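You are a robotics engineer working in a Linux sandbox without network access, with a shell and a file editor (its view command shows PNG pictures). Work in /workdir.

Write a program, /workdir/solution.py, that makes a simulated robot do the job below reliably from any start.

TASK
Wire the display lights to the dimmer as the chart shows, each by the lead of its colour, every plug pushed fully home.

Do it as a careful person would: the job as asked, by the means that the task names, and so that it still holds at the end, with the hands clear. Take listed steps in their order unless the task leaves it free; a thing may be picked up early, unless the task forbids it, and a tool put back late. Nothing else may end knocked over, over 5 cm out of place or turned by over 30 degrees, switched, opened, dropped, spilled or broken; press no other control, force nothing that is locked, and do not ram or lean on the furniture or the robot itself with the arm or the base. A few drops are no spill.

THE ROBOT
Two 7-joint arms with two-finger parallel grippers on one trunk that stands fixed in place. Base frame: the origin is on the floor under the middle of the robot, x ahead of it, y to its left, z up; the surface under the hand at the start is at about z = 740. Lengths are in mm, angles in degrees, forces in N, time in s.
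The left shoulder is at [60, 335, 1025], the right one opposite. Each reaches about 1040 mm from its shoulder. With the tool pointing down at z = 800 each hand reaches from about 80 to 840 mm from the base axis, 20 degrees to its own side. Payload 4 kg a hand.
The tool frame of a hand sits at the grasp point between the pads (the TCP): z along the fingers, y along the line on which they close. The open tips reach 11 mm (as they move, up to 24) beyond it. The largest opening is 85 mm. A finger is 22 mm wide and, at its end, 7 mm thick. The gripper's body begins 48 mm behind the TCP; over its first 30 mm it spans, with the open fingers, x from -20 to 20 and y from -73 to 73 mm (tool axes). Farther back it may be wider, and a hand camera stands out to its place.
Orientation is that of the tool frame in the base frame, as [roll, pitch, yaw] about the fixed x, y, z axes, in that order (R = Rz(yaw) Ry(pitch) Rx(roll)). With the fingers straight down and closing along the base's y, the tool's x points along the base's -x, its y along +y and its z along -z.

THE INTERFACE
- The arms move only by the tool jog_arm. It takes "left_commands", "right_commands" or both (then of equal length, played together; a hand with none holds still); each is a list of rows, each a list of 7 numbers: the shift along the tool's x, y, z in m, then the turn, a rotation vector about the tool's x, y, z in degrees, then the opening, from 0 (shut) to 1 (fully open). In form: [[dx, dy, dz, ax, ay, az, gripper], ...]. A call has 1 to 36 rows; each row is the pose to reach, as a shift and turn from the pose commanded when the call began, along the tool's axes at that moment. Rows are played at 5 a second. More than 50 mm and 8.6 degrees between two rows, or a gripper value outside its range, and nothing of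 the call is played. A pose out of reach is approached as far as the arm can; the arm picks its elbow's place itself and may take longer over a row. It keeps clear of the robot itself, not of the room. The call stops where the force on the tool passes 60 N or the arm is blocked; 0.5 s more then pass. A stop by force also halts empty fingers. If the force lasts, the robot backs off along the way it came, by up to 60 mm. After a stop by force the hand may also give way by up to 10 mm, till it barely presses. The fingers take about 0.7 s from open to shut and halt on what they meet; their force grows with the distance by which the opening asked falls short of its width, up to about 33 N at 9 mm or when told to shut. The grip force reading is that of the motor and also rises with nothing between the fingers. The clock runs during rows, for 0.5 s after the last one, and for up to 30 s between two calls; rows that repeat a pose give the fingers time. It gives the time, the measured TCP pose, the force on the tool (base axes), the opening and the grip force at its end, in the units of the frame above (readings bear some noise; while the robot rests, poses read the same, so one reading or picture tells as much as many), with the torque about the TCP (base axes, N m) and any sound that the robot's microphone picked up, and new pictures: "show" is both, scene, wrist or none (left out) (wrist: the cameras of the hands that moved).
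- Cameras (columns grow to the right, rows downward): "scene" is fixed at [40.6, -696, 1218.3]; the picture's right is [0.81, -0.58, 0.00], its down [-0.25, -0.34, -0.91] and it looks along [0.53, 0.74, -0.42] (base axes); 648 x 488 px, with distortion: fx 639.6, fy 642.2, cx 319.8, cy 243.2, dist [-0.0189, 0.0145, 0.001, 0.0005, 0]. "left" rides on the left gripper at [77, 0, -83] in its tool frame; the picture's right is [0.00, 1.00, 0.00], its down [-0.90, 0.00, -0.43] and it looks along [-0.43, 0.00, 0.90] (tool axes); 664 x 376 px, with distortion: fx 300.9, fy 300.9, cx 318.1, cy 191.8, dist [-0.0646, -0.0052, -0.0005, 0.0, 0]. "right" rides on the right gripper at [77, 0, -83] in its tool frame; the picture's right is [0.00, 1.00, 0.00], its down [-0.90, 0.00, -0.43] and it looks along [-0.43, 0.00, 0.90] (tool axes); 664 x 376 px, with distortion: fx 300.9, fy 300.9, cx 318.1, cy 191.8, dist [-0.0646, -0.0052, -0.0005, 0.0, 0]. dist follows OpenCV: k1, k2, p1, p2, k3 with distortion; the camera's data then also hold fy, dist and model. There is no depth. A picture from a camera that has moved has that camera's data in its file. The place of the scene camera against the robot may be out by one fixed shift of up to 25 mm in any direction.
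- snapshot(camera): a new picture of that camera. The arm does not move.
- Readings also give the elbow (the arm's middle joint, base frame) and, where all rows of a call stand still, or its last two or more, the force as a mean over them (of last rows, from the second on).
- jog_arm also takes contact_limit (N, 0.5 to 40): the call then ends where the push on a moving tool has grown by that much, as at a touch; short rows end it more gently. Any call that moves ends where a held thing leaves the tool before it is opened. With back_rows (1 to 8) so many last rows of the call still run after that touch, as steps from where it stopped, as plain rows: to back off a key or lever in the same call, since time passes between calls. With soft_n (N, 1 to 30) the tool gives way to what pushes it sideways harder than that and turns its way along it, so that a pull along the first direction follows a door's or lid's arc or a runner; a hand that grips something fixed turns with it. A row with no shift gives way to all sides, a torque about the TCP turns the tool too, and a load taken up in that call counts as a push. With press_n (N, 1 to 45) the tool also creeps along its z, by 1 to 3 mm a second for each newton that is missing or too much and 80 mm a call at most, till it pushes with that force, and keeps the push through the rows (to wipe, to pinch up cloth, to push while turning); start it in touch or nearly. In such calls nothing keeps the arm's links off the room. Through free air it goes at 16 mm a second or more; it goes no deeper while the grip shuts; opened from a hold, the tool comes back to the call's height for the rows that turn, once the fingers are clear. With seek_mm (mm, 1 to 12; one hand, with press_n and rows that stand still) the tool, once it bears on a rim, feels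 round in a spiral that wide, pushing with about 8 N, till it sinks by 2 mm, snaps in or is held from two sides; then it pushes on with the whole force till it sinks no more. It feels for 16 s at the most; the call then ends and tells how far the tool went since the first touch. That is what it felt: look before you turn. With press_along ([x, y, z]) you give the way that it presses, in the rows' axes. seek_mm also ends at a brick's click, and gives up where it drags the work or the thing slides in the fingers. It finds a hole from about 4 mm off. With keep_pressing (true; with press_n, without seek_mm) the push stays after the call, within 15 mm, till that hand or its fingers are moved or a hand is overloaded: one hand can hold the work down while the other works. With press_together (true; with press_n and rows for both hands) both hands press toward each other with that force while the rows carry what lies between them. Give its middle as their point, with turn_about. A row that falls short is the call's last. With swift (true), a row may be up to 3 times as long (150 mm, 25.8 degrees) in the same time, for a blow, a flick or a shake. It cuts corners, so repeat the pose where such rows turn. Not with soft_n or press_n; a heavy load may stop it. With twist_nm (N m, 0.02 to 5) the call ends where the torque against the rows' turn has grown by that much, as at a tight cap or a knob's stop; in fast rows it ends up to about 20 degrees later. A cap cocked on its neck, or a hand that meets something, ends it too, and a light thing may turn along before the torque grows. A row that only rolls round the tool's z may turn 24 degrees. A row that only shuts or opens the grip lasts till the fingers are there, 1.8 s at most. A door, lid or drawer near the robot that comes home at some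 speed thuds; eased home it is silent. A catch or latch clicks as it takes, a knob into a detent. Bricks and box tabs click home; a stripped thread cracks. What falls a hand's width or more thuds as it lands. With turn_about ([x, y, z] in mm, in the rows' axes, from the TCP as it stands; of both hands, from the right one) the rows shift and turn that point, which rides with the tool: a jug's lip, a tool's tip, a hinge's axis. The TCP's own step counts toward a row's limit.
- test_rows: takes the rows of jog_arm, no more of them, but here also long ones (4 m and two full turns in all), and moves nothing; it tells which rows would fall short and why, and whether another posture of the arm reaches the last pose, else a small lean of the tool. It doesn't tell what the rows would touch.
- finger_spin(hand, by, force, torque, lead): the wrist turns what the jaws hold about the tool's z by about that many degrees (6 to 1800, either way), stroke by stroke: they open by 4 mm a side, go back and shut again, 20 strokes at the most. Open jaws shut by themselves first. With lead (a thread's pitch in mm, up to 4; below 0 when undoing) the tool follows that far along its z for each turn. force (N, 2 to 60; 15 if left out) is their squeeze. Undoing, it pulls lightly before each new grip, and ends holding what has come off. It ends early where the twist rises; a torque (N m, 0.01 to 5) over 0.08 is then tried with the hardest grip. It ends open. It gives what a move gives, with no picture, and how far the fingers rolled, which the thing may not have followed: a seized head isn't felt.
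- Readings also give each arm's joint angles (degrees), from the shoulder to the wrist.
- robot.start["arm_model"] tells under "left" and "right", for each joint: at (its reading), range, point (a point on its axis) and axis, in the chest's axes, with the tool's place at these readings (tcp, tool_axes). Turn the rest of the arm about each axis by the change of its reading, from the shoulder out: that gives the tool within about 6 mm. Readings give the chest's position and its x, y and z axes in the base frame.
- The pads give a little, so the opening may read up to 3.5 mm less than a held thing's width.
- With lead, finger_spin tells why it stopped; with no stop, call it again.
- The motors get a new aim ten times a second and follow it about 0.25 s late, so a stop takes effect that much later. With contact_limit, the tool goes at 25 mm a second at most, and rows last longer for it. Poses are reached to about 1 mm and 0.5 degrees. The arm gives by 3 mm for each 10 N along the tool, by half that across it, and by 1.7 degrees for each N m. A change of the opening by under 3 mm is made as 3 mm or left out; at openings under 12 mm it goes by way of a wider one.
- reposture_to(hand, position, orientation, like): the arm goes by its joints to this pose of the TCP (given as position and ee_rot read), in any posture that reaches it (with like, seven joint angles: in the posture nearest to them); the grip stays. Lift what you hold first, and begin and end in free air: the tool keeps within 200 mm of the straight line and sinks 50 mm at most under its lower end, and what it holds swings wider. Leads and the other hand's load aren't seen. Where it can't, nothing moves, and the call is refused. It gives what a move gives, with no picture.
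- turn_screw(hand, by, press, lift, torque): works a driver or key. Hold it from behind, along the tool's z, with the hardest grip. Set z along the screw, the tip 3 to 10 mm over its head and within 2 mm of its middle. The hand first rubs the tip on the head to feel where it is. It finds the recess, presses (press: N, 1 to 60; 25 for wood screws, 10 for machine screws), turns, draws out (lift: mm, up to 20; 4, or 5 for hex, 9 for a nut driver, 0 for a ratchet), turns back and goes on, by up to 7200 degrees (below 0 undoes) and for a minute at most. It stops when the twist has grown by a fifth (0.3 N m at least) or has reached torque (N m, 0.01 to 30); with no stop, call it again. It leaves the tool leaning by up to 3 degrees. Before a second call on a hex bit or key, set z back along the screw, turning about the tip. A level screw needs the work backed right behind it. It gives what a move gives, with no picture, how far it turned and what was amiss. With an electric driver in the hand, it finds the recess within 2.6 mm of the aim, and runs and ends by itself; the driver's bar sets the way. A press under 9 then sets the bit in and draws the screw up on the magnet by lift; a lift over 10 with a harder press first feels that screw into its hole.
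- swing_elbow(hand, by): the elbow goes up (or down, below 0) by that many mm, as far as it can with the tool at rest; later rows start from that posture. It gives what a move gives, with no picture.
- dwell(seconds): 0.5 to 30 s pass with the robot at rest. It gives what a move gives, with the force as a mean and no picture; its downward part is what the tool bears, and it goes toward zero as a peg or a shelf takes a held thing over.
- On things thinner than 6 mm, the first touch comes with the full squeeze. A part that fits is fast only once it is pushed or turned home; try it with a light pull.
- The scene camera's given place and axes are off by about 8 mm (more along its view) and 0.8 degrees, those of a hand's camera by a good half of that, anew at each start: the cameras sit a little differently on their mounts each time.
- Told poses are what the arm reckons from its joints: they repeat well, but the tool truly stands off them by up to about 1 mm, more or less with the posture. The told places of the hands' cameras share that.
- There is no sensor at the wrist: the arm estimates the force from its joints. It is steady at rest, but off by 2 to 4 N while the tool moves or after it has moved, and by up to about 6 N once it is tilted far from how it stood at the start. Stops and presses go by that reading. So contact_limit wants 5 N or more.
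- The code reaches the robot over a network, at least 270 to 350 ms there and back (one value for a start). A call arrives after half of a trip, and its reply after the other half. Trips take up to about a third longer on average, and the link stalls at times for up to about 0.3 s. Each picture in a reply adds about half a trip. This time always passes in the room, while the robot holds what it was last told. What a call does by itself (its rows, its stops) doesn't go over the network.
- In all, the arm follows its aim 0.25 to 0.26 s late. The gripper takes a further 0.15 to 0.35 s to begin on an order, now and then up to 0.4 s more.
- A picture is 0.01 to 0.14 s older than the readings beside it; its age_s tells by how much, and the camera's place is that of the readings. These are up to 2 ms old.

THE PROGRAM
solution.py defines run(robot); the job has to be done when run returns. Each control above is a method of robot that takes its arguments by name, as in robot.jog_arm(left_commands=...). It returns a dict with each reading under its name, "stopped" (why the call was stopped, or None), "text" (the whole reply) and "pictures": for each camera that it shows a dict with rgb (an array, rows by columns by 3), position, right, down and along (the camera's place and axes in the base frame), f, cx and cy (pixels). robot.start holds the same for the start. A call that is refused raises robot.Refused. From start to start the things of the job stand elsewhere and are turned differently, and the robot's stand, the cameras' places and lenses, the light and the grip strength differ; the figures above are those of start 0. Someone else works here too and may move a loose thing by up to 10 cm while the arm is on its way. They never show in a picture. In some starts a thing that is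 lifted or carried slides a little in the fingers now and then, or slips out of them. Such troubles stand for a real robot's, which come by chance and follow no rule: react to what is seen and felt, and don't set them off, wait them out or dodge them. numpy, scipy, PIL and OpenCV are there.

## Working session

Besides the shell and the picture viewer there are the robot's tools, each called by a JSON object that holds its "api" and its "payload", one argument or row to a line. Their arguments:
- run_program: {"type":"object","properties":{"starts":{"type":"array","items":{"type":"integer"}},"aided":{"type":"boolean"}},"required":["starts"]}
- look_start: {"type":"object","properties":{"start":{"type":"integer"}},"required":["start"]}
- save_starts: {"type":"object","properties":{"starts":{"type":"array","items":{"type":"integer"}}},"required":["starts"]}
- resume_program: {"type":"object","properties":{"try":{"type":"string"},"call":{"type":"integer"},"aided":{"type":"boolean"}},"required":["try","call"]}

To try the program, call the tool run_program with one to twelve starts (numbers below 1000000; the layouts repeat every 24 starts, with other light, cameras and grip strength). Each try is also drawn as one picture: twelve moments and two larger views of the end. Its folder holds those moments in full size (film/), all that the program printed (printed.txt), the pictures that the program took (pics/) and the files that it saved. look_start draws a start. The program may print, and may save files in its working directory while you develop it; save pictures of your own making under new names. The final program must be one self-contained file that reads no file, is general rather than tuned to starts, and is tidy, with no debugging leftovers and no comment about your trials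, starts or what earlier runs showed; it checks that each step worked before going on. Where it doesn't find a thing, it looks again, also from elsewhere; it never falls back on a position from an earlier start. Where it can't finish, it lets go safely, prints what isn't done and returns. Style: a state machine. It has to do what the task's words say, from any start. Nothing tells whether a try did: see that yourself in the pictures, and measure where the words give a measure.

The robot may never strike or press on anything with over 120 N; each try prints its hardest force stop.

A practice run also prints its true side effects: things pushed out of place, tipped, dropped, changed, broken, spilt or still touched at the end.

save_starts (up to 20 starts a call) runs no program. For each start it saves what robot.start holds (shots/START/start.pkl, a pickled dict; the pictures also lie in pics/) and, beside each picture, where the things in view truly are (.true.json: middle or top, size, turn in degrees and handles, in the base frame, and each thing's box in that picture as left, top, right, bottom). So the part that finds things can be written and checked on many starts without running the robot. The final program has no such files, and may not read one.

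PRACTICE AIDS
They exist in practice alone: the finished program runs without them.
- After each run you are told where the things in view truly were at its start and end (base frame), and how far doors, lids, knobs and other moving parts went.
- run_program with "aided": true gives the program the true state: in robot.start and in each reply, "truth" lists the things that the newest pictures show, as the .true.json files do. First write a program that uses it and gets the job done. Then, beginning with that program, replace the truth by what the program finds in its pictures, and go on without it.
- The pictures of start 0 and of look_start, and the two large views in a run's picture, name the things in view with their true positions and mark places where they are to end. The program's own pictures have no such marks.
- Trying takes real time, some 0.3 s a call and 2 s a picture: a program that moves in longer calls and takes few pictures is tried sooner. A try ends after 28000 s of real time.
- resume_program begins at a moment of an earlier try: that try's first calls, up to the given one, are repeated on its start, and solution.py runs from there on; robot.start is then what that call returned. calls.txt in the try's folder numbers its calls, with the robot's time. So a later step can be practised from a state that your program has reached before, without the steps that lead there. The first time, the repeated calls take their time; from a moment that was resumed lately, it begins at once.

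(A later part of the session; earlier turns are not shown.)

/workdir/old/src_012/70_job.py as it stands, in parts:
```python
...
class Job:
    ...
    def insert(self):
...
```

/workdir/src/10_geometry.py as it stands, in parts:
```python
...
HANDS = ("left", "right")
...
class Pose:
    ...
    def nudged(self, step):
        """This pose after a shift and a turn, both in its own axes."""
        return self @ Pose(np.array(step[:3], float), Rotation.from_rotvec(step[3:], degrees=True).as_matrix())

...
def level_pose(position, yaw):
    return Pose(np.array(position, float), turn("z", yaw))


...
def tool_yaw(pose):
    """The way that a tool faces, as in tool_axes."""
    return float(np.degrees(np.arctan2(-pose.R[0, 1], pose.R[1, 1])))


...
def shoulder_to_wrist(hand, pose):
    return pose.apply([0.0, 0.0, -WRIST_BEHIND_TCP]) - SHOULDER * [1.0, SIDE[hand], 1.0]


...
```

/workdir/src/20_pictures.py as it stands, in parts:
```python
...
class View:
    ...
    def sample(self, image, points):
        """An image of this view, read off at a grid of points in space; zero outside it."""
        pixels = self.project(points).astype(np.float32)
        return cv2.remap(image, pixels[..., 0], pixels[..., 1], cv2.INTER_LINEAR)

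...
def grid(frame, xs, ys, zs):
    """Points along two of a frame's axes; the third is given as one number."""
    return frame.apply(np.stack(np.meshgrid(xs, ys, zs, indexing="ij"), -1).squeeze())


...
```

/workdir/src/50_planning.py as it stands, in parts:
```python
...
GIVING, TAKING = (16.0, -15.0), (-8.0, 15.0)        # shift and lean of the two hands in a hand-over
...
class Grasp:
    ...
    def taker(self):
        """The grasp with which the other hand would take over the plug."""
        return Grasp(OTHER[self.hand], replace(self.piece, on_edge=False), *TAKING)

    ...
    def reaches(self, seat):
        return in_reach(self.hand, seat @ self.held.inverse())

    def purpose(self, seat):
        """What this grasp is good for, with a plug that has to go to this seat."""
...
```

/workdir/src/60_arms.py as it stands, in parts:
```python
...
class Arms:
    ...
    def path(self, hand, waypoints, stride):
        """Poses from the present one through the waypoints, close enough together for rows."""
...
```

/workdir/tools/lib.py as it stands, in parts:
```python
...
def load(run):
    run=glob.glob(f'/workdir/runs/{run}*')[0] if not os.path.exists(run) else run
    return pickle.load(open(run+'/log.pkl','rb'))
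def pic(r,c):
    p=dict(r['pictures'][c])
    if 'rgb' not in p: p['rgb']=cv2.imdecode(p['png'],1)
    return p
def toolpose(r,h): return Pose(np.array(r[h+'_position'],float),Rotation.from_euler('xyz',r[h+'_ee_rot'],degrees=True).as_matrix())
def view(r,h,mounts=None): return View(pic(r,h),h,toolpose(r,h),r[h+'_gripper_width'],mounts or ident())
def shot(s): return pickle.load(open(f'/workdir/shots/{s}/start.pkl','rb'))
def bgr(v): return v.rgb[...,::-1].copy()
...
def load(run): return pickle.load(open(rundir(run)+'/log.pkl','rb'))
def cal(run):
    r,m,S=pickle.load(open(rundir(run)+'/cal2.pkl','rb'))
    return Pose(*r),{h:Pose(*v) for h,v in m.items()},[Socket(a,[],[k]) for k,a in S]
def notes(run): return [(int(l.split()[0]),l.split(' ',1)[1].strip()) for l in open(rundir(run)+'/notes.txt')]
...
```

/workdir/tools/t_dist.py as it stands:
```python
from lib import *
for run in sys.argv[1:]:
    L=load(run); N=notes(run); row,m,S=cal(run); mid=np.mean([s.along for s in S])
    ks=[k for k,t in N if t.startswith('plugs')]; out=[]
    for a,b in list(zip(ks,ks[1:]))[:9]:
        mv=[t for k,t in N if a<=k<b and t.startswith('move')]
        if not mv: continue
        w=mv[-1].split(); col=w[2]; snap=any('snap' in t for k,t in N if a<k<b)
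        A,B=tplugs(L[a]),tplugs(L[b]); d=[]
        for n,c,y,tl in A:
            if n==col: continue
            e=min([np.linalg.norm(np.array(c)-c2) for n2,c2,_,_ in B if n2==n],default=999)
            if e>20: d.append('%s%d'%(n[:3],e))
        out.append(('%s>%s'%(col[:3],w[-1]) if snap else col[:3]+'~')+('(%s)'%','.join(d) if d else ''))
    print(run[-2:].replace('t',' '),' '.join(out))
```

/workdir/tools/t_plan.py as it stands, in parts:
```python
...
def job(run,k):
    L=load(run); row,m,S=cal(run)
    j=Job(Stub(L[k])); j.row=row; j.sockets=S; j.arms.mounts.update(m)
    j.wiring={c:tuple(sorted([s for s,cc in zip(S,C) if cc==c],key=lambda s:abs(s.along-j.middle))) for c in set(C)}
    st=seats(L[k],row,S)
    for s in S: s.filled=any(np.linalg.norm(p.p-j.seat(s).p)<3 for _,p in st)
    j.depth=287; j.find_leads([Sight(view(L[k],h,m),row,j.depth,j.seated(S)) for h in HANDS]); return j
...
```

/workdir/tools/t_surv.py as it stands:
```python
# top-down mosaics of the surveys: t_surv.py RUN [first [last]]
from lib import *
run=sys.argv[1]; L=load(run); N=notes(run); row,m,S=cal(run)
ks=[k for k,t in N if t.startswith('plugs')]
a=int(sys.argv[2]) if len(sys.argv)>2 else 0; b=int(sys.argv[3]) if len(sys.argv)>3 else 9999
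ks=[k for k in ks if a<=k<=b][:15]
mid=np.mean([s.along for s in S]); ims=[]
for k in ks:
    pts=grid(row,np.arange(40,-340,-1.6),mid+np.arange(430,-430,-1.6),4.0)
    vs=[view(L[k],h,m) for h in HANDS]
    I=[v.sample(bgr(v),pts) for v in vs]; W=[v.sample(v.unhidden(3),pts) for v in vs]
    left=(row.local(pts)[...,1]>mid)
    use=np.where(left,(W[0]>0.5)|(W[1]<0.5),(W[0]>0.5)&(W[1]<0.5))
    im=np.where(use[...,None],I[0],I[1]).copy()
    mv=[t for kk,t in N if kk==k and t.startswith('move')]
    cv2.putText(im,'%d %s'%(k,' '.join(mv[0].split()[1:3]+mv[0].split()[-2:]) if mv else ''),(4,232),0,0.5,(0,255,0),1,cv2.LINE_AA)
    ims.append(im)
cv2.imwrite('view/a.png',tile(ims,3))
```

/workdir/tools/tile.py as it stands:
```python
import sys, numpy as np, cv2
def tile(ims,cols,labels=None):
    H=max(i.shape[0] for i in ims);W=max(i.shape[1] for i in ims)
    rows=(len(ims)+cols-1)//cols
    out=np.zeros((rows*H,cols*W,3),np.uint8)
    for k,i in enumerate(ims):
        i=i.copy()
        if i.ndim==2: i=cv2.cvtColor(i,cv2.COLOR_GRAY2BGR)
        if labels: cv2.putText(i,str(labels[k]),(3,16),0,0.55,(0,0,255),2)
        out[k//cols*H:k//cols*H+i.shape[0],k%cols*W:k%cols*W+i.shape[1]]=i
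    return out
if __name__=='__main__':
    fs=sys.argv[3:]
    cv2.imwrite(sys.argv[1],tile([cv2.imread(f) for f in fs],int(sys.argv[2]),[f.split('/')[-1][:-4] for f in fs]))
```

```bash
cd /workdir
python tools/brief.py 017_start19 017_start3 017_start21 017_start1 017_start16
```

```text
== 017_start19
60 r bla 466,-199,65 s-4 I-60 | r bla 464,-200,65 s-37 C-60 >s-37 p0 t0 C h0.1 | r bla 464,-201,65 s-4 C-60 UNSEEN GIVEUP
86 r yel 460,-103,-28 s-9 I-320 >s-14 p0 t0 L h-0.1 w16.0 lay [459 -40] -28
113 l red 420,-18,-134 s-4 L-180 >s-4 p0 t0 L h0.2 w12.1 lay [459 120] -51
128 r red 432,97,-104 s-4 I-180 | l red 429,102,-109 s-4 L-180 >s-4 p0 t0 L h-0.2 w12.1 lay [499 140] -59
145 l red 464,119,-106 s-4 L-180 >s-4 p0 t0 L h0.0 w12.1 lay [459 200] -60
159 l red 452,193,-120 s-4 L-180 >s-4 p0 t0 L h0.2 w12.1 lay [499 180] -31
187 l yel 412,-64,-52 arc66 L-320 >arc66 p0 t0 L h0.2 w3.2 lay [539 80] -48
201 r yel 522,50,-58 s-4 I-320 >s-4 p0 t0 I h-0.3 w16.0 P gap2.1 off[-2.1 -0.2 -1. ] P gap-1.0 SNAP
216 r blu 577,-157,-6 arc114 L320 >arc124 p0 t0 L h0.2 w3.2 lay [559  0] -64
 INSP black True None >s-4 p0 t0 P h-0.4 w0.0 GIVEUP
251 l bla 541,91,-144 s-37 C-60 | l bla 545,93,29 s30 C-60 | l bla 486,58,34 arc66 L-60 >arc76 p0 t81 L h1.9 w2.7 lay [539 180] -105
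269 r bla 540,145,-14 s-4 I-60 >s-4 p0 t0 I h-0.3 w12.1 P gap8.3 off[-8.3 0.8 0.6] S gap0.0 off[-0.  0.4 6. ] lay [ 559 -180 ] 0
== 017_start3
49 l yel 616,189,-99 s-4 I-20 | l yel 614,189,-102 s37 C-20 >s37 p0 t0 C h0.1 | l yel 614,189,-102 s-4 C-20 >s-4 p0 t44 I h0.4 w16.1 P gap2.0 SNAP
96 l red 477,178,-107 s-44 C-180 >s-37 p0 t0 C h-0.5 | l red 477,182,-108 s-4 C-180 | l red 476,180,-110 s-44 C-180 >s-44 p0 t0 C h-0.1 | l red 476,180,-110 s-4 C-180 | l red 488,214,-109 arc36 L-180 >arc36 p0 t0 L h-0.1 w3.1 lay [510 340] -109
137 l yel 637,287,-30 arc126 L-320 >arc126 p0 t0 L h0.3 w2.4 lay [589 -60] 60
151 r yel 560,-22,93 s-9 I-320 >s-4 p0 t20 I h-0.0 w16.1 P gap8.7 off[-8.7 0.2 -0.3] S gap1.7 off[-1.7 0.1 6.4] lay [ 609 -220 ] 0
175 r yel 610,-227,9 s-4 I-320 >s-4 p0 t0 I h-0.2 w11.9 | r yel 610,-225,8 s-4 I-320 >s16 p0 t0 L h0.8 w11.9 lay [ 589 -180 ] 10
195 r yel 590,-178,14 s16 L-320 >s16 p0 t0 L h-0.2 w11.9 lay [ 569 -140 ] 13
209 l yel 569,-136,20 s16 L-320 >s16 p0 t0 L h0.9 w11.9 lay [ 549 -100 ] 16
223 l yel 548,-102,16 s16 L-320 >s16 p0 t0 L h-0.4 w11.9 lay [ 529 -160 ] 17
237 l yel 531,-156,19 s16 L-320 >s16 p0 t0 L h0.1 w11.9 lay [ 509 -120 ] 16
251 l yel 513,-122,7 s16 L-320 >s16 p0 t0 L h-0.2 w11.9 lay [ 589 -100 ] 7
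265 l blu 604,120,127 s-4 A L320 >s-4 p0 t0 L h0.2 w16.1 lay [570 100] 35
293 l yel 586,-89,-9 s16 L-320 >s16 p0 t0 L h0.5 w11.9 lay [509 -80] 12
== 017_start21
61 l yel 632,13,-124 s-9 L-20 >s-9 p0 t6 L h-0.0 w16.0 lay [569 19] -123
76 l red 428,19,174 arc264 L-180 >arc264 p0 t0 L h0.5 w2.8 HAUL 234
119 l blu 562,-61,53 s-23 C320 >s-23 p0 t0 C h0.8 | l blu 561,-62,53 s-4 C320 >s-4 p0 t0 I h-0.0 w16.0 lay [589 -21] 52
153 l red 509,-69,-106 s-4 L-180 >s-4 p0 t0 L h0.9 w12.0 lay [ 509 -141 ] -56
181 l yel 606,75,18 arc234 L-320 >arc224 p0 t3 L h3.5 w0.0 GIVEUP
193 l yel 591,67,30 arc252 L-320 >arc252 p0 t0 L h-0.5 w2.4 lay [ 549 -101 ] 72
208 l yel 572,-74,2 arc120 L-320 >arc120 p13 t182 L h7.1 GIVEUP
218 r yel 640,-84,25 arc48 L-320 | r yel 640,-108,-15 arc58 L-320 >arc48 p0 t0 L h-0.3 w2.0 lay [ 589 -141 ] 2
 INSP yellow True None >s-4 p0 t0 P h-1.2 w16.0 P gap0.1 off[-0.1 -0.2 0.3] P gap-2.4 off[ 2.4 -0.7 -0.4]
257 l yel 618,-85,-19 arc72 L-320 >arc52 p0 t28 L h1.8 w2.0 lay [ 589 -141 ] 19
271 r yel 539,-148,-10 s-4 I-320 | r yel 473,-120,-41 arc72 L-320 >arc72 p6 t108 L h2.8 w2.8 lay [ 509 -201 ] 89
286 r yel 543,-186,34 s-4 I-320 >s-9 p0 t10 I h-0.2 w12.0 | r yel 544,-182,36 s-9 I-320 >s-14 p0 t46 L h0.5 w12.0 lay [ 529 -261 ] 39
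306 r yel 535,-238,38 s16 L-320 | r yel 535,-232,21 s-4 I-320 >s-4 p0 t60 I h0.5 w12.0 | r yel 535,-232,22 s-4 I-320 | r yel 537,-226,33 s16 L-320 >s16 p0 t0 L h0.3 w12.0 lay [ 589 -261 ] 33
== 017_start1
60 l red 506,76,-70 s-4 I60 >s16 p0 t0 C h-0.2 | l red 505,80,-67 s-4 C60 >s-4 p0 t0 I h0.1 w12.2 P gap-0.3 SNAP
104 r blu 470,-94,105 s23 C320 >s23 p0 t0 C h-0.1 | r blu 470,-93,107 s-4 C320 | r blu 470,-93,108 s30 C320 >s30 p0 t0 C h0.3 | r blu 470,-93,109 s-4 C320 >s16 p0 t55 L h0.6 w16.0 lay [519 -60] 58
143 r bla 381,-127,110 s-4 L20 I180 UNSEEN GIVEUP
151 r bla 393,-158,120 arc42 L180 >arc42 p0 t0 L h-0.0 w2.7 HAUL 230
164 r bla 536,-229,99 s-44 C180 | r bla 535,-228,100 s-18 L180 >s-30 p0 t44 C h0.8 | r bla 535,-227,99 s-4 C180 | r bla 535,-224,-92 s4 L180 >s-30 p0 t0 C h-0.4 | r bla 535,-224,89 s-4 A C180 | r bla 543,-220,66 s-9 L20 I180 | r bla 537,-209,172 s-4 A L180 GIVEUP
187 r bla 546,-228,85 s-9 L20 I180 | l bla 542,-210,-2 s-4 L10 I180 | l bla 547,-219,86 s-18 L-15 L180 GIVEUP
194 r bla 548,-213,58 s37 C180 | r bla 546,-214,51 s-4 L20 I180 | r bla 542,-212,-73 s23 A C180 GIVEUP
203 r bla 548,-217,67 s-16 C180 | r bla 546,-211,42 s-4 L20 I180 | r bla 546,-216,-93 s16 A C180 GIVEUP
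212 r bla 517,-252,0 arc48 L180 UNSEEN GIVEUP
219 r bla 555,-175,-96 arc36 L180 >arc36 p6 t107 L h2.1 w1.9 lay [479 -60] -59
== 017_start16
87 l yel 444,-75,-115 s37 C-320 >s44 p0 t0 C h0.1 | l yel 443,-74,-115 s-4 C-320 UNSEEN GIVEUP
113 l yel 447,-37,-108 s44 C-320 >s44 p0 t0 C h0.4 | l yel 448,-38,-107 s-4 C-320 UNSEEN GIVEUP
125 l yel 449,1,-113 s44 C-320 >s44 p0 t0 C h0.6 | l yel 449,2,-113 s-4 C-320 | l yel 509,92,-133 arc84 L-320 >arc94 p21 t102 L h2.5 w0.7 lay [520 19] -47
145 r yel 501,8,-68 s-4 I-320 >s-4 p0 t0 I h-0.2 w15.8 lay [480 -80] -67
161 r yel 481,-83,-71 s-4 I-320 >s-4 p0 t0 I h-0.2 w15.8 P gap2.0 off[-2.  0.1 1.1] P gap-3.2 SNAP
177 l red 392,-10,-117 s-4 L-180 >s-4 p0 t0 L h-0.5 w11.9 lay [460 120] -68
191 l red 424,111,-120 s-4 L-180 >s-4 p0 t0 L h0.1 w11.9 lay [460 200] -30
```

```bash
cd /workdir && python tools/brief.py 017_start0 017_start9 017_start15 017_start18 017_start2 017_start10 017_start13; grep -h " met " runs/017_*/notes.txt | cut -c1-200
```

```text
== 017_start0
34 l red 397,-1,-65 s16 L-15 H60 >s16 p0 t0 H h-0.9 w11.9 TAKEN 11.9 P gap-1.0 SNAP
55 r blu 451,-28,107 arc36 L20 >arc36 p0 t0 L h-0.1 w2.9 lay [419 -80] 103
82 l bla 305,-83,92 s16 L-15 H-60 >s16 p0 t0 H h0.4 w11.9 TAKEN 11.9 P gap-0.3 SNAP
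103 l bla 355,-111,-44 s16 L-15 H180 >s16 p0 t0 H h1.0 w11.9 TAKEN 11.9 P gap-1.4 SNAP
124 r blu 393,-90,112 arc72 L320 >arc72 p0 t0 L h0.1 w2.9 lay [ 399 -180 ] 58
138 r blu 336,-158,108 s-4 L320 >s-4 p0 t0 L h0.2 w15.8 lay [ 399 -140 ] 61
166 l red 368,-90,-76 s16 L-15 H-180 >s16 p0 t0 H h-0.0 w11.9 TAKEN 11.9 P gap-3.1 SNAP
187 l yel 437,-35,-34 arc96 L-320 >arc76 p0 t0 L h0.5 w2.5 lay [ 439 -180 ] 56
201 l yel 472,-203,3 arc36 L-320 >arc36 p0 t0 L h0.1 w3.2 lay [ 379 -220 ] 7
 >s-4 p0 t0 P h-0.0 w16.6 P gap-1.1 off[1.1 0.3 0.1] P gap-2.4 off[ 2.4 0.5 -0.2]
== 017_start9
48 l bla 509,-65,103 s16 L-15 H-60 >s16 p0 t0 H h-0.6 w11.9 TAKEN 11.9 P gap0.1 SNAP
69 r bla 430,-64,180 arc270 L180 >arc270 p0 t0 L h-0.5 w2.9 HAUL 230
84 l red 480,15,-63 s16 L-15 H60 >s16 p0 t0 H h-0.2 w11.9 TAKEN 11.9 P gap-1.3 SNAP
118 l red 552,90,63 s16 L-15 H-180 >s16 p0 t0 H h-0.5 w11.9 TAKEN 11.9 P gap-0.3 SNAP
153 r bla 516,-75,102 s16 L-15 H180 >s16 p0 t0 H h-0.5 w11.9 TAKEN 11.9 P gap-0.4 SNAP
== 017_start15
21 r blu 463,74,114 s-4 I20 >s-4 p0 t0 I h-0.0 w15.9 P gap1.8 off[-1.8 -0.3 0.5] P gap-3.2 SNAP
74 l blu 414,57,99 s23 C320 | l blu 414,56,100 s-44 C320 >s-44 p0 t0 C h0.7 | l blu 414,55,100 s-4 C320 >s-4 p0 t3 I h0.3 w15.9 P gap0.1 SNAP
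121 r yel 462,25,-8 s-4 I-320 >s-4 p0 t0 I h-0.0 w19.6 lay [429 -30] 0
135 r yel 427,-20,-15 s-4 I-320 >s-4 p0 t0 I h-0.9 w11.8 | r yel 428,-20,-18 s-4 I-320 | l yel 426,-23,-24 s16 L-15 H-320 >s16 p0 t0 H h-0.5 w11.8 TAKEN 15.9 P gap-1.6 SNAP
== 017_start18
60 r blu 610,-286,87 arc114 L20 >arc114 p0 t0 L h-0.2 w2.5 lay [ 569 -300 ] 58
74 r blu 636,-245,73 s37 C20 >s37 p0 t0 C h0.1 | r blu 635,-244,72 s-4 C20 >s-4 p0 t53 I h-0.4 w16.0 P gap-0.6 SNAP
106 r blu 504,-287,166 s-4 L320 >s-4 p0 t0 L h0.3 w16.0 lay [ 509 -180 ] 32
135 l red 456,83,-139 s4 L-180 >s16 p0 t0 C h0.0 | l red 455,86,-144 s-4 C-180 >s-4 p0 t0 L h0.8 w12.0 lay [529 40] -54
== 017_start2
47 l red 374,178,-72 s-4 I60 >s16 p0 t0 C h-0.1 | l red 372,180,-71 s-4 C60 >s-4 p0 t2 I h-0.1 w12.0 P gap-1.1 SNAP
118 r bla 412,-127,112 arc60 L180 >arc40 p1 t96 L h0.1 w3.2 lay [ 419 -210 ] 120
132 r bla 485,-228,135 arc60 L180 >arc50 p11 t148 L h4.5 GIVEUP
== 017_start10
47 l yel 566,45,-54 s-9 L10 I-20 >s-4 p0 t0 I h-0.1 w15.9 P gap2.6 off[-2.6 0.7 0.5] P gap-1.8 SNAP
74 r red 447,-36,-92 s-4 I-180 | r red 446,-36,-91 s23 C-180 >s23 p0 t21 C h0.3 | r red 446,-37,-90 s-4 C-180 | r red 446,-37,-90 s23 C-180 >s16 p0 t14 L h0.0 w11.9 lay [489 -20] -65
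== 017_start13
86 r red 444,-47,124 s-4 I-180 | r red 443,-50,-50 s-4 I-180 | r red 448,-49,115 s-4 I-180 >s-4 p0 t148 L h-0.4 w12.0 lay [459 70] -51
105 r red 460,67,130 s-4 I-180 >s-4 p0 t0 I h-0.2 w12.0 P gap3.5 off[-3.5 -0.2 0.3] P gap-4.1 SNAP
 INSP black True -2.7
43 met [-1.2  0.7 -0.   0.3 -0.1 -0. ] [-0.4 -0.6  0.1  0.   0.  -0.2] None [ -26.7   65.3  -83.3   95.5 -155.   -52.5  -42.5] [ -27.9   32.   -67.5  129.7 -144.8    0.9  -67.5]
91 met [ 0.3 -0.3  0.5  0.  -0.1  0.2] [-0.5 -0.5  0.5 -0.4  0.4  0.1] None [ -26.5   71.6  -91.4   94.9 -144.2  -57.5  -51.3] [ -27.6   31.7  -66.6  130.2 -135.3    2.   -77.1]
112 met [-0.5 -0.5  0.   0.5 -0.1 -0. ] [ 0.2 -0.3  0.2 -0.1  0.  -0.1] None [ -26.8   73.4  -93.8   95.6 -141.2  -58.3  -54. ] [ -27.5   31.5  -66.7  129.8 -127.6    1.3  -84.9]
175 met [-0.5 -0.5  0.4 -0.2 -0.3  0.1] [ 0.  -0.4 -0.2 -0.1  0.1  0.3] None [ -26.8   66.2  -84.7   95.4 -153.3  -53.4  -43.5] [ -27.2   31.3  -65.7  130.3 -129.9    2.8  -82.5]
153 met [ 0.4 -0.6 -0.1 -0.   0.1 -0. ] [ 0.4  0.8 -0.7  0.1 -0.  -0.1] None [ -23.9   68.3  -82.7   85.3 -154.3  -59.1  -39.1] [ -28.3   39.1  -68.1  122.1 -141.7   -5.5  -65.3]
57 met [-0.3 -0.4  0.5 -0.1  0.2 -0. ] [-1.  -0.4  0.5  0.1  0.4  0.2] None [ -14.6   76.1  -87.3   58.5 -147.2  -77.   -34.2] [ -26.2   50.3  -68.2  104.3 -147.   -18.5  -51.4]
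93 met [-0.4 -0.  -0.3  0.2 -0.1  0.2] [-0.   0.1  0.7 -0.  -0.3 -0.1] None [ -15.1   74.1  -83.6   59.8 -150.7  -74.8  -33. ] [ -26.2   50.2  -68.6  104.5 -144.5  -18.7  -54.4]
127 met [-0.4  0.5 -0.1 -0.1 -0.3  0. ] [ 0.1  0.4  0.   0.1  0.5 -0.2] None [ -14.7   75.8  -86.7   58.7 -147.8  -76.9  -34.3] [ -26.3   50.1  -68.5  104.7 -144.5  -18.1  -54.3]
162 met [-0.2 -0.3  0.4  0.   0.  -0. ] [ 0.3  0.1 -0.7 -0.2 -0.4  0.2] None [ -27.    52.6  -71.7  104.3 -136.5  -20.5  -61. ] [ -15.2   71.8  -78.8   60.2 -156.   -73.3  -30.2]
```

```bash
cd /workdir && python tools/t_surv.py 017_start19 21 300; cp view/a.png view/c.png; python tools/t_dist.py 017_start19 017_start21 017_start16 017_start3 | cut -c1-170
```

```text
19 red>60 blu>20 yel>-20(red73) bla~(blu25,yel22) bla>-60 yel~ bla>180 red~ red~
21 blu>20 bla>-60 red>60 yel~(red244) red~ yel>-20 bla>180 blu~ blu>320
16 blu>20 yel>-20 bla>-60 red>60(yel130) bla>180(yel24) yel~ blu>320 yel~ yel~
 3 red>60 bla>-60 yel>-20(red28) blu>20 bla>180 red~ red>-180 yel~ yel~
```

View /workdir/view/a.png

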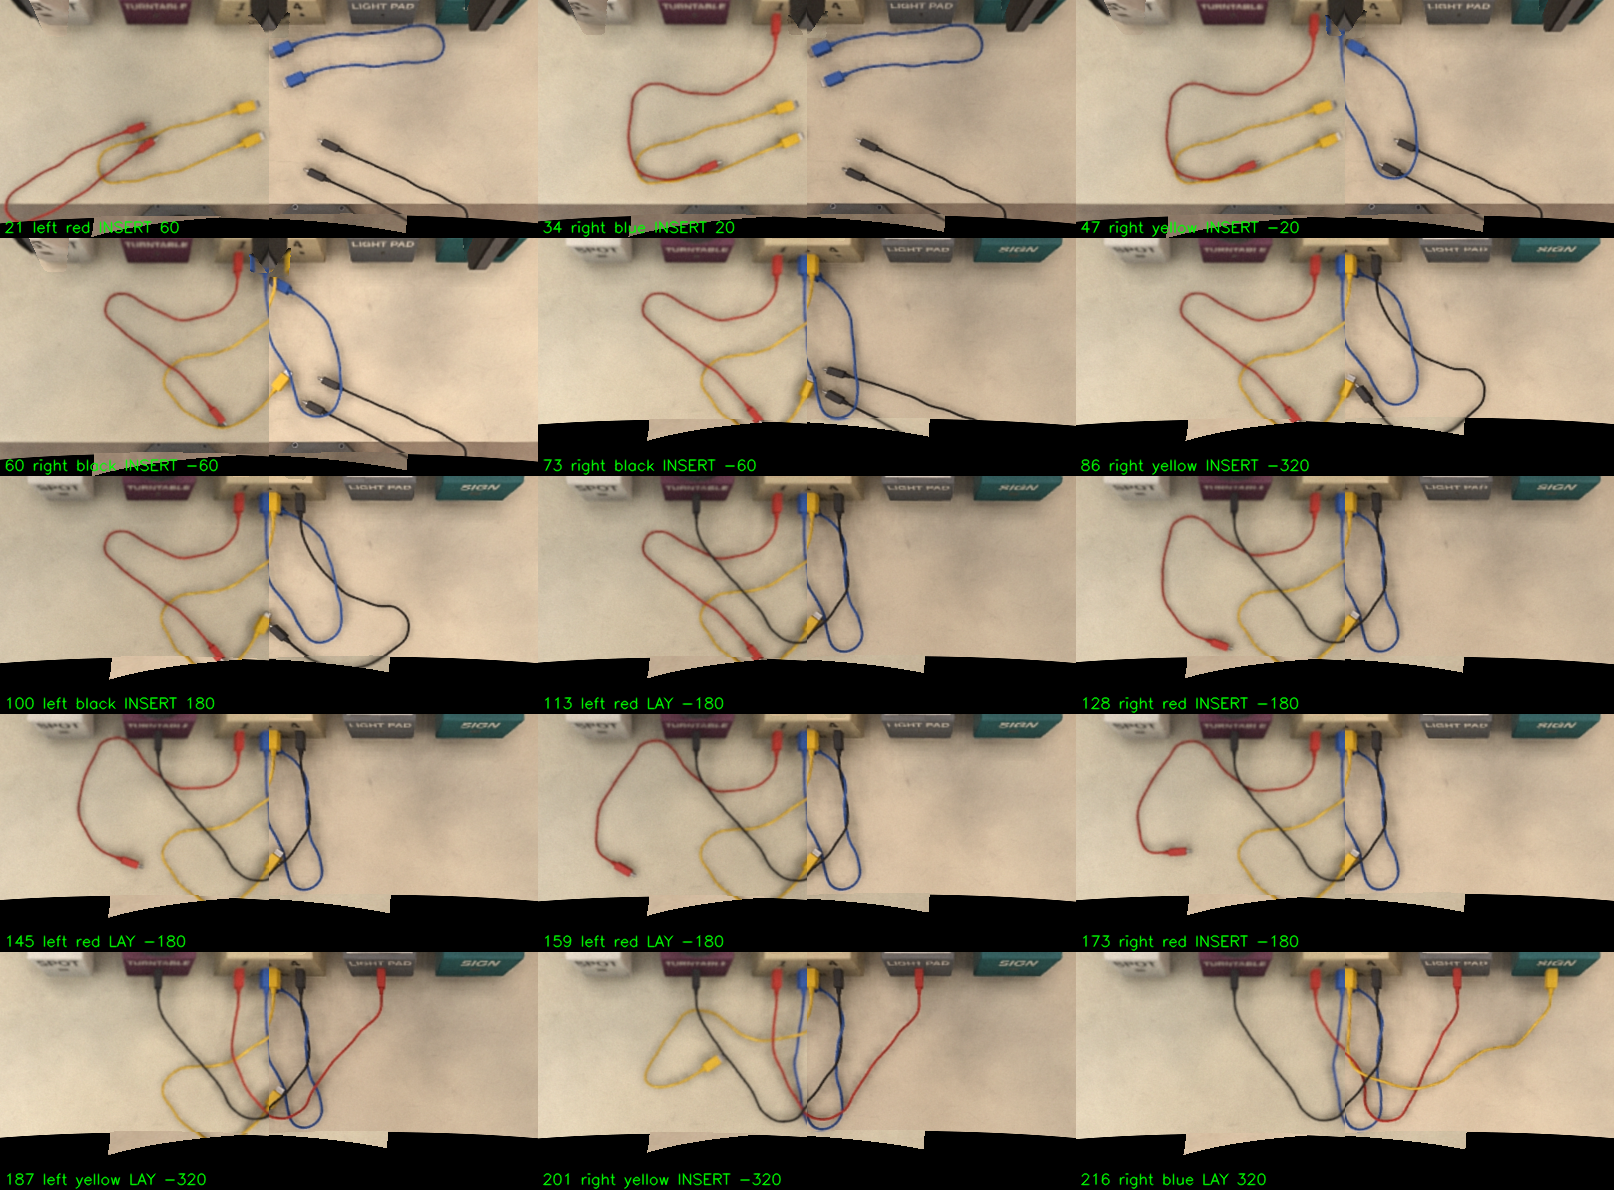

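```bash
cd /workdir && cat > tools/t_comb.py <<'EOF'
from lib import *
ims=[]
for run in sorted(glob.glob('runs/'+sys.argv[1]+'_*')):
    run=run[5:]; N=notes(run); L=None
    for i,(k,t) in enumerate(N):
        if t=='STATE comb':
            L=L or load(run); row,m,S=cal(run)
            mv=[x for kk,x in N[:i] if x.startswith('move')][-1].split(); h=mv[1]; g=[x for kk,x in N[:i] if x.startswith('grip ')][-1].split()
            a=max(j for j in range(k) if h in L[j]['pictures']); b=min(j for j in range(k+1,len(L)) if h in L[j]['pictures'])
            T=toolpose(L[k],h); fr=level_pose([*T.p[:2],748],tool_yaw(T)); sh=float(g[4]); fr=fr.nudged([-sh*0.8,0,0,0,0,0])
            pts=grid(fr,np.arange(75,-75,-0.8),np.arange(50,-50,-0.8),0.0)
            im=np.hstack([view(L[j],h,m).sample(bgr(view(L[j],h,m)),pts) for j in (a,b)])
            cv2.putText(im,'%s:%d %s s%d'%(run[9:],k,mv[2][:3],sh),(2,12),0,0.45,(0,255,0),1,cv2.LINE_AA); ims.append(im)
cv2.imwrite('view/a.png',tile(ims,6))
EOF
python tools/t_comb.py 017
```

```text
(no output)
```

View /workdir/view/a.png

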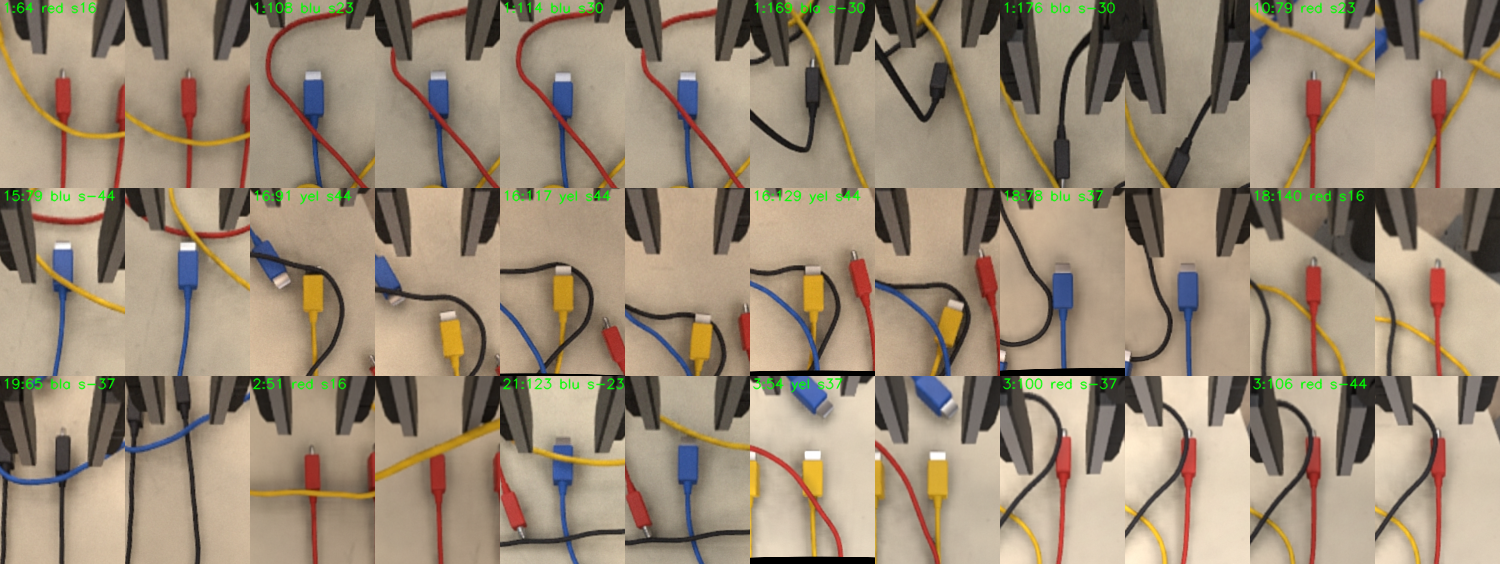

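```bash
cd /workdir && python tools/t_surv.py 017_start21 21 300; awk '$1>=181 && $1<=258' runs/017_start21/notes.txt | grep -v "STATE\|seen" | cut -c1-150
```

```text
181 buried {}
181 plugs 
181 move left yellow [606.  75.] 18 arc 234.0 shift 0.0 lean 0.0 about 0.0 pin 0 trod 4 for LAY -320
186 grip arc 224.0 shift 0.0 lean 0.0 pin 0 trod 3 for LAY short 3.5
187 gripped 0.0
187 give up None
193 buried {}
193 plugs 
193 move left yellow [591.  67.] 30 arc 252.0 shift 0.0 lean 0.0 about 0.0 pin 0 trod 0 for LAY -320
197 grip arc 252.0 shift 0.0 lean 0.0 pin 0 trod 0 for LAY short -0.5
198 gripped 2.4
199 lay 2.4 None
199 place [ 549. -101.  746.] 72
208 buried {}
208 plugs yel 660,-45,73 0.83
208 move left yellow [572. -74.] 2 arc 120.0 shift 0.0 lean 0.0 about 0.0 pin 0 trod 59 for LAY -320
212 grip arc 120.0 shift 0.0 lean 0.0 pin 13 trod 182 for LAY short 7.1
212 give up stopped in row 6 (left hand): the force on the tool changed by as much as was asked; the commanded pose now lies on the row's line, as far
218 buried {}
218 plugs yel 662,-43,73 0.84
218 move right yellow [640. -84.] 25 arc 48.0 shift 0.0 lean 0.0 about 0.0 pin 0 trod 57 for LAY -320
220 move right yellow [ 640. -108.] -15 arc 58.0 shift 0.0 lean 0.0 about 0.0 pin 0 trod 15 for LAY -320
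223 grip arc 48.0 shift 0.0 lean 0.0 pin 0 trod 0 for LAY short -0.3
224 gripped 2.0
226 lay 2.0 None
226 place [ 589. -141.  746.] 2
237 inspect blue True 0.1
238 inspect black True -0.5
239 inspect red True -0.0
240 inspect blue True 0.1
243 inspect yellow False None
244 inspect red True -0.7
245 inspect black True -0.4
246 inspect yellow True None
251 grip arc 0.0 shift -4.0 lean 0.0 pin 0 trod 0 for PRESS short -1.2
252 gripped 16.0
253 pushed 28.0 gap 0.1 off [-0.1 -0.2  0.3] [] stopped in row 11 (left hand): [-3.7, -2.7, -0.1]
254 pushed 40.0 gap -2.4 off [ 2.4 -0.7 -0.4] [] stopped in row 22 (left hand): [-4.6, -0.1, 2.5]
257 buried {}
257 plugs yel 665,-44,71 0.83
257 move left yellow [618. -85.] -19 arc 72.0 shift 0.0 lean 0.0 about 0.0 pin 19 trod 54 for LAY -320
```

View /workdir/view/a.png

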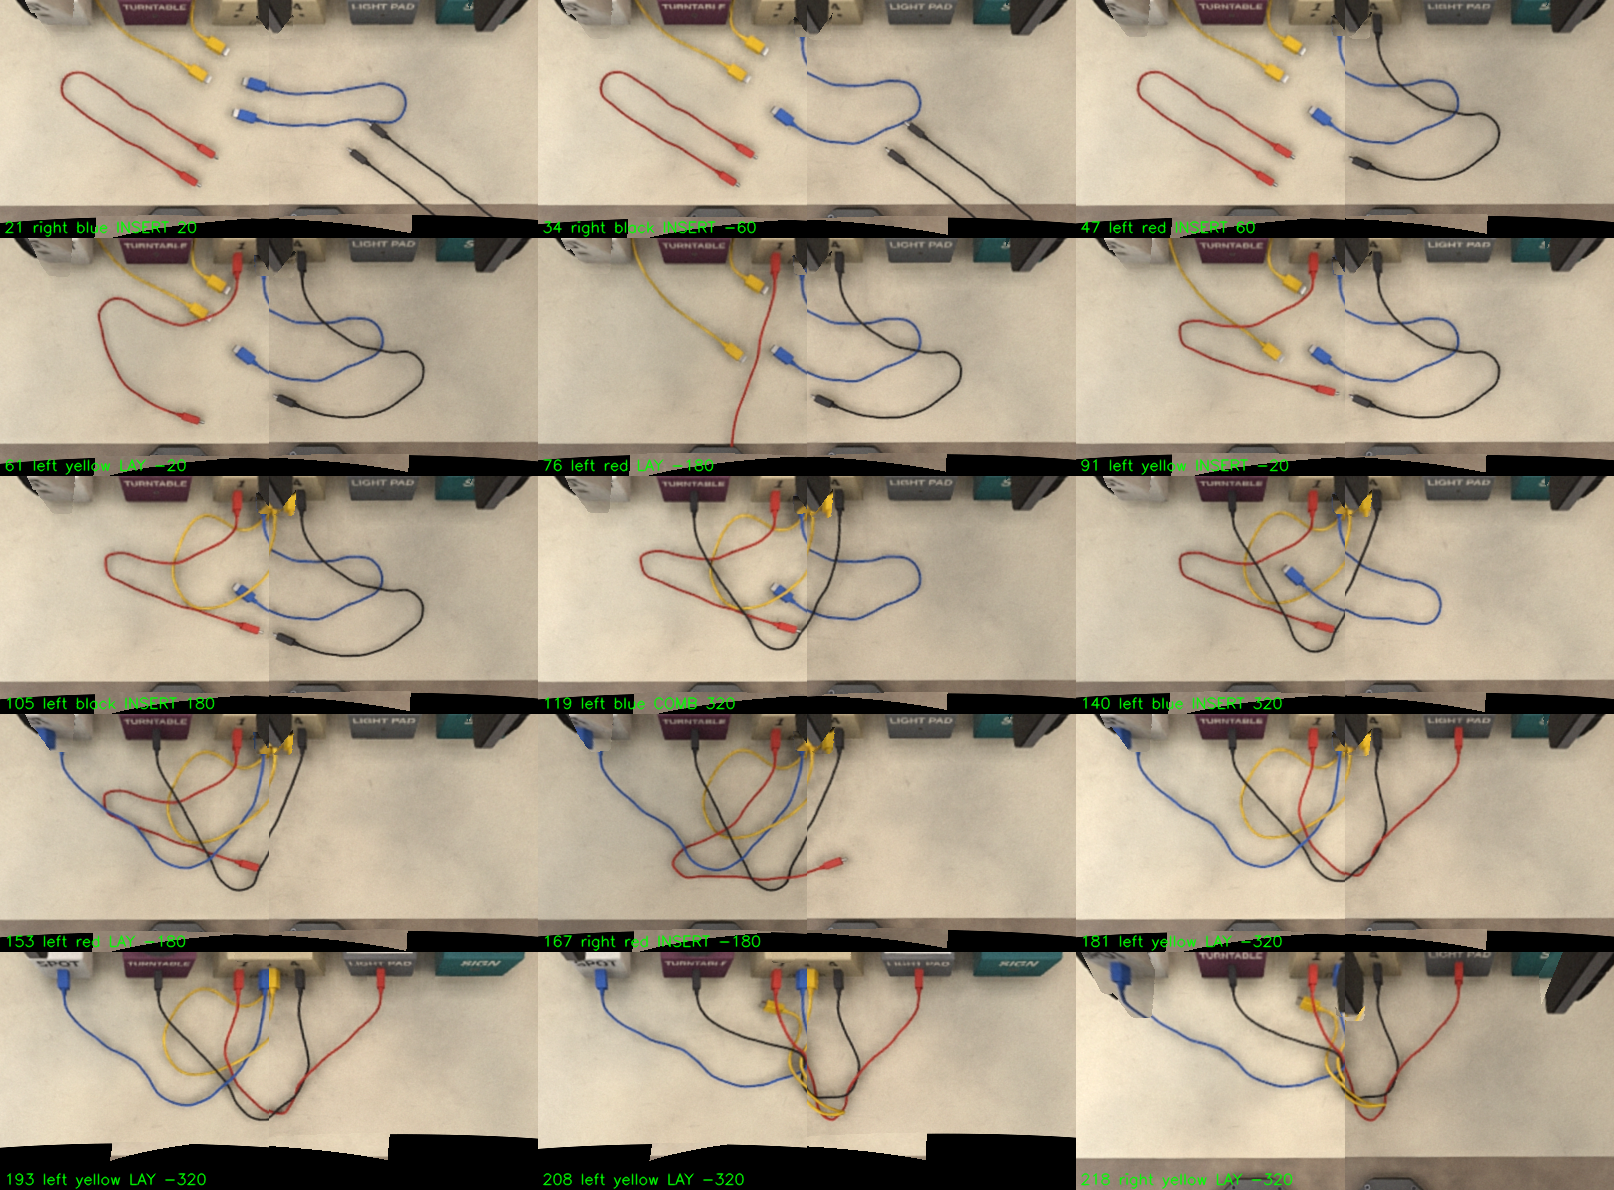

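```bash
cd /workdir && cat tools/dump.py; grep -n "lay " runs/017_*/notes.txt | grep -v None | cut -c1-140; python - <<'EOF'
import sys; sys.path.insert(0,'/workdir/tools')
from lib import *
am=shot(0)['arm_model']
for h in HANDS:
    d=am[h]; print(h,[ (j['range'],np.round(j['axis'],2).tolist()) for j in (d['joints'] if 'joints' in d else [])] or d.keys())
for run,a,b,h in (('017_start21',128,136,'left'),('017_start16',149,157,'right')):
    L=load(run)
    for k in range(a,b):
        r=L[k]; n,kw=r['_call']; print(k,round(r['time']),len(kw.get(h+'_commands',[])),kw.get('contact_limit'),r[h+'_position'],r[h+'_force'],r[h+'_gripper_width'],r.get('heard'),(r['stopped'] or '')[:60])
L=load('017_start0')
for k in range(0,5): print(L[k]['_call'][0],L[k]['time'])
EOF
```

```text
from lib import *
run,h=sys.argv[1:3]; L=load(run); N=notes(run)
for i in range(int(sys.argv[3]),int(sys.argv[4])+1):
    r=L[i]; p=toolpose(r,h); st=[t for k,t in N if k<i and t.startswith('STATE')][-1][6:]
    print(i,st,round(r['time']),p.p.round(1),'yaw %.0f'%tool_yaw(p),'w',r[h+'_gripper_width'],'F',r[h+'_force'],r.get('heard') or '',(r.get('stopped') or '')[15:75])
left dict_keys(['at', 'range', 'point', 'axis', 'slides', 'tcp', 'tool_axes'])
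right dict_keys(['at', 'range', 'point', 'axis', 'slides', 'tcp', 'tool_axes'])
128 445 6 8.0 [559.2, -64.9, 765.6] [0.7, -2.0, -2.9] 26.4 None 
129 447 4 None [559.2, -64.9, 765.9] [0.5, -2.0, -2.7] 16.0 None 
130 452 4 14.0 [550.1, -76.9, 845.0] [0.5, -1.1, -2.5] 16.0 None 
131 457 22 14.0 [540.6, -62.6, 936.1] [4.4, -2.6, -7.5] 16.0 None stopped in row 3 (left hand): the force on the tool changed 
132 458 3 None [540.8, -65.4, 918.7] [-0.3, -0.3, 0.5] 16.0 None 
133 463 4 14.0 [587.0, -24.7, 850.0] [-0.3, 0.3, -2.1] 16.0 None 
134 468 18 8.0 [587.2, -24.5, 766.5] [0.8, -0.6, 0.1] 16.0 None 
135 470 4 None [586.8, -24.6, 766.6] [-0.2, -0.7, -1.4] 70.0 None 
149 511 6 8.0 [498.6, 15.6, 765.4] [0.0, -1.6, 3.1] 26.3 None 
150 513 4 None [498.7, 15.6, 765.8] [0.3, -1.8, 3.1] 15.8 None 
151 518 4 14.0 [493.4, 28.9, 844.9] [0.5, 0.1, -0.8] 15.8 None 
152 522 22 14.0 [499.7, 26.0, 915.0] [4.2, 0.0, -4.2] 15.8 None stopped in row 3 (right hand): the force on the tool changed
153 524 4 None [495.6, 27.8, 897.1] [0.2, -1.9, 2.7] 15.8 None 
154 530 4 14.0 [478.8, -77.2, 850.4] [-1.3, 1.6, 1.0] 15.8 None 
155 534 18 8.0 [477.4, -76.7, 766.0] [0.7, 0.0, 1.3] 15.8 None 
156 536 4 None [477.5, -76.8, 766.0] [1.1, 0.2, 0.4] 70.6 None 
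start 0.0
jog_arm 1.6
reposture_to 13.1
reposture_to 24.4
jog_arm 26.0
```

```bash
cd /workdir && python tools/t_surv.py 017_start3 21 200; python - <<'EOF'
import sys; sys.path.insert(0,'/workdir/tools')
from t_plan import *
j=job('017_start3',209); p=[p for p in j.pieces if p.is_plug and p.colour=='yellow'][0]; p.on_edge=True
seat=j.seat(j.wiring['yellow'][1])
for h in HANDS:
    g=Grasp(h,p,*GIVING); print(h,g.is_in_reach,g.taker.reaches(seat),np.linalg.norm(shoulder_to_wrist(h,g.tool)).round(),g.purpose(seat),seat.p.round())
EOF
```

```text
left False True 747.0 Purpose.HAND_OVER [ 695. -220.  770.]
right True False 649.0 Purpose.LAY [ 695. -220.  770.]
```

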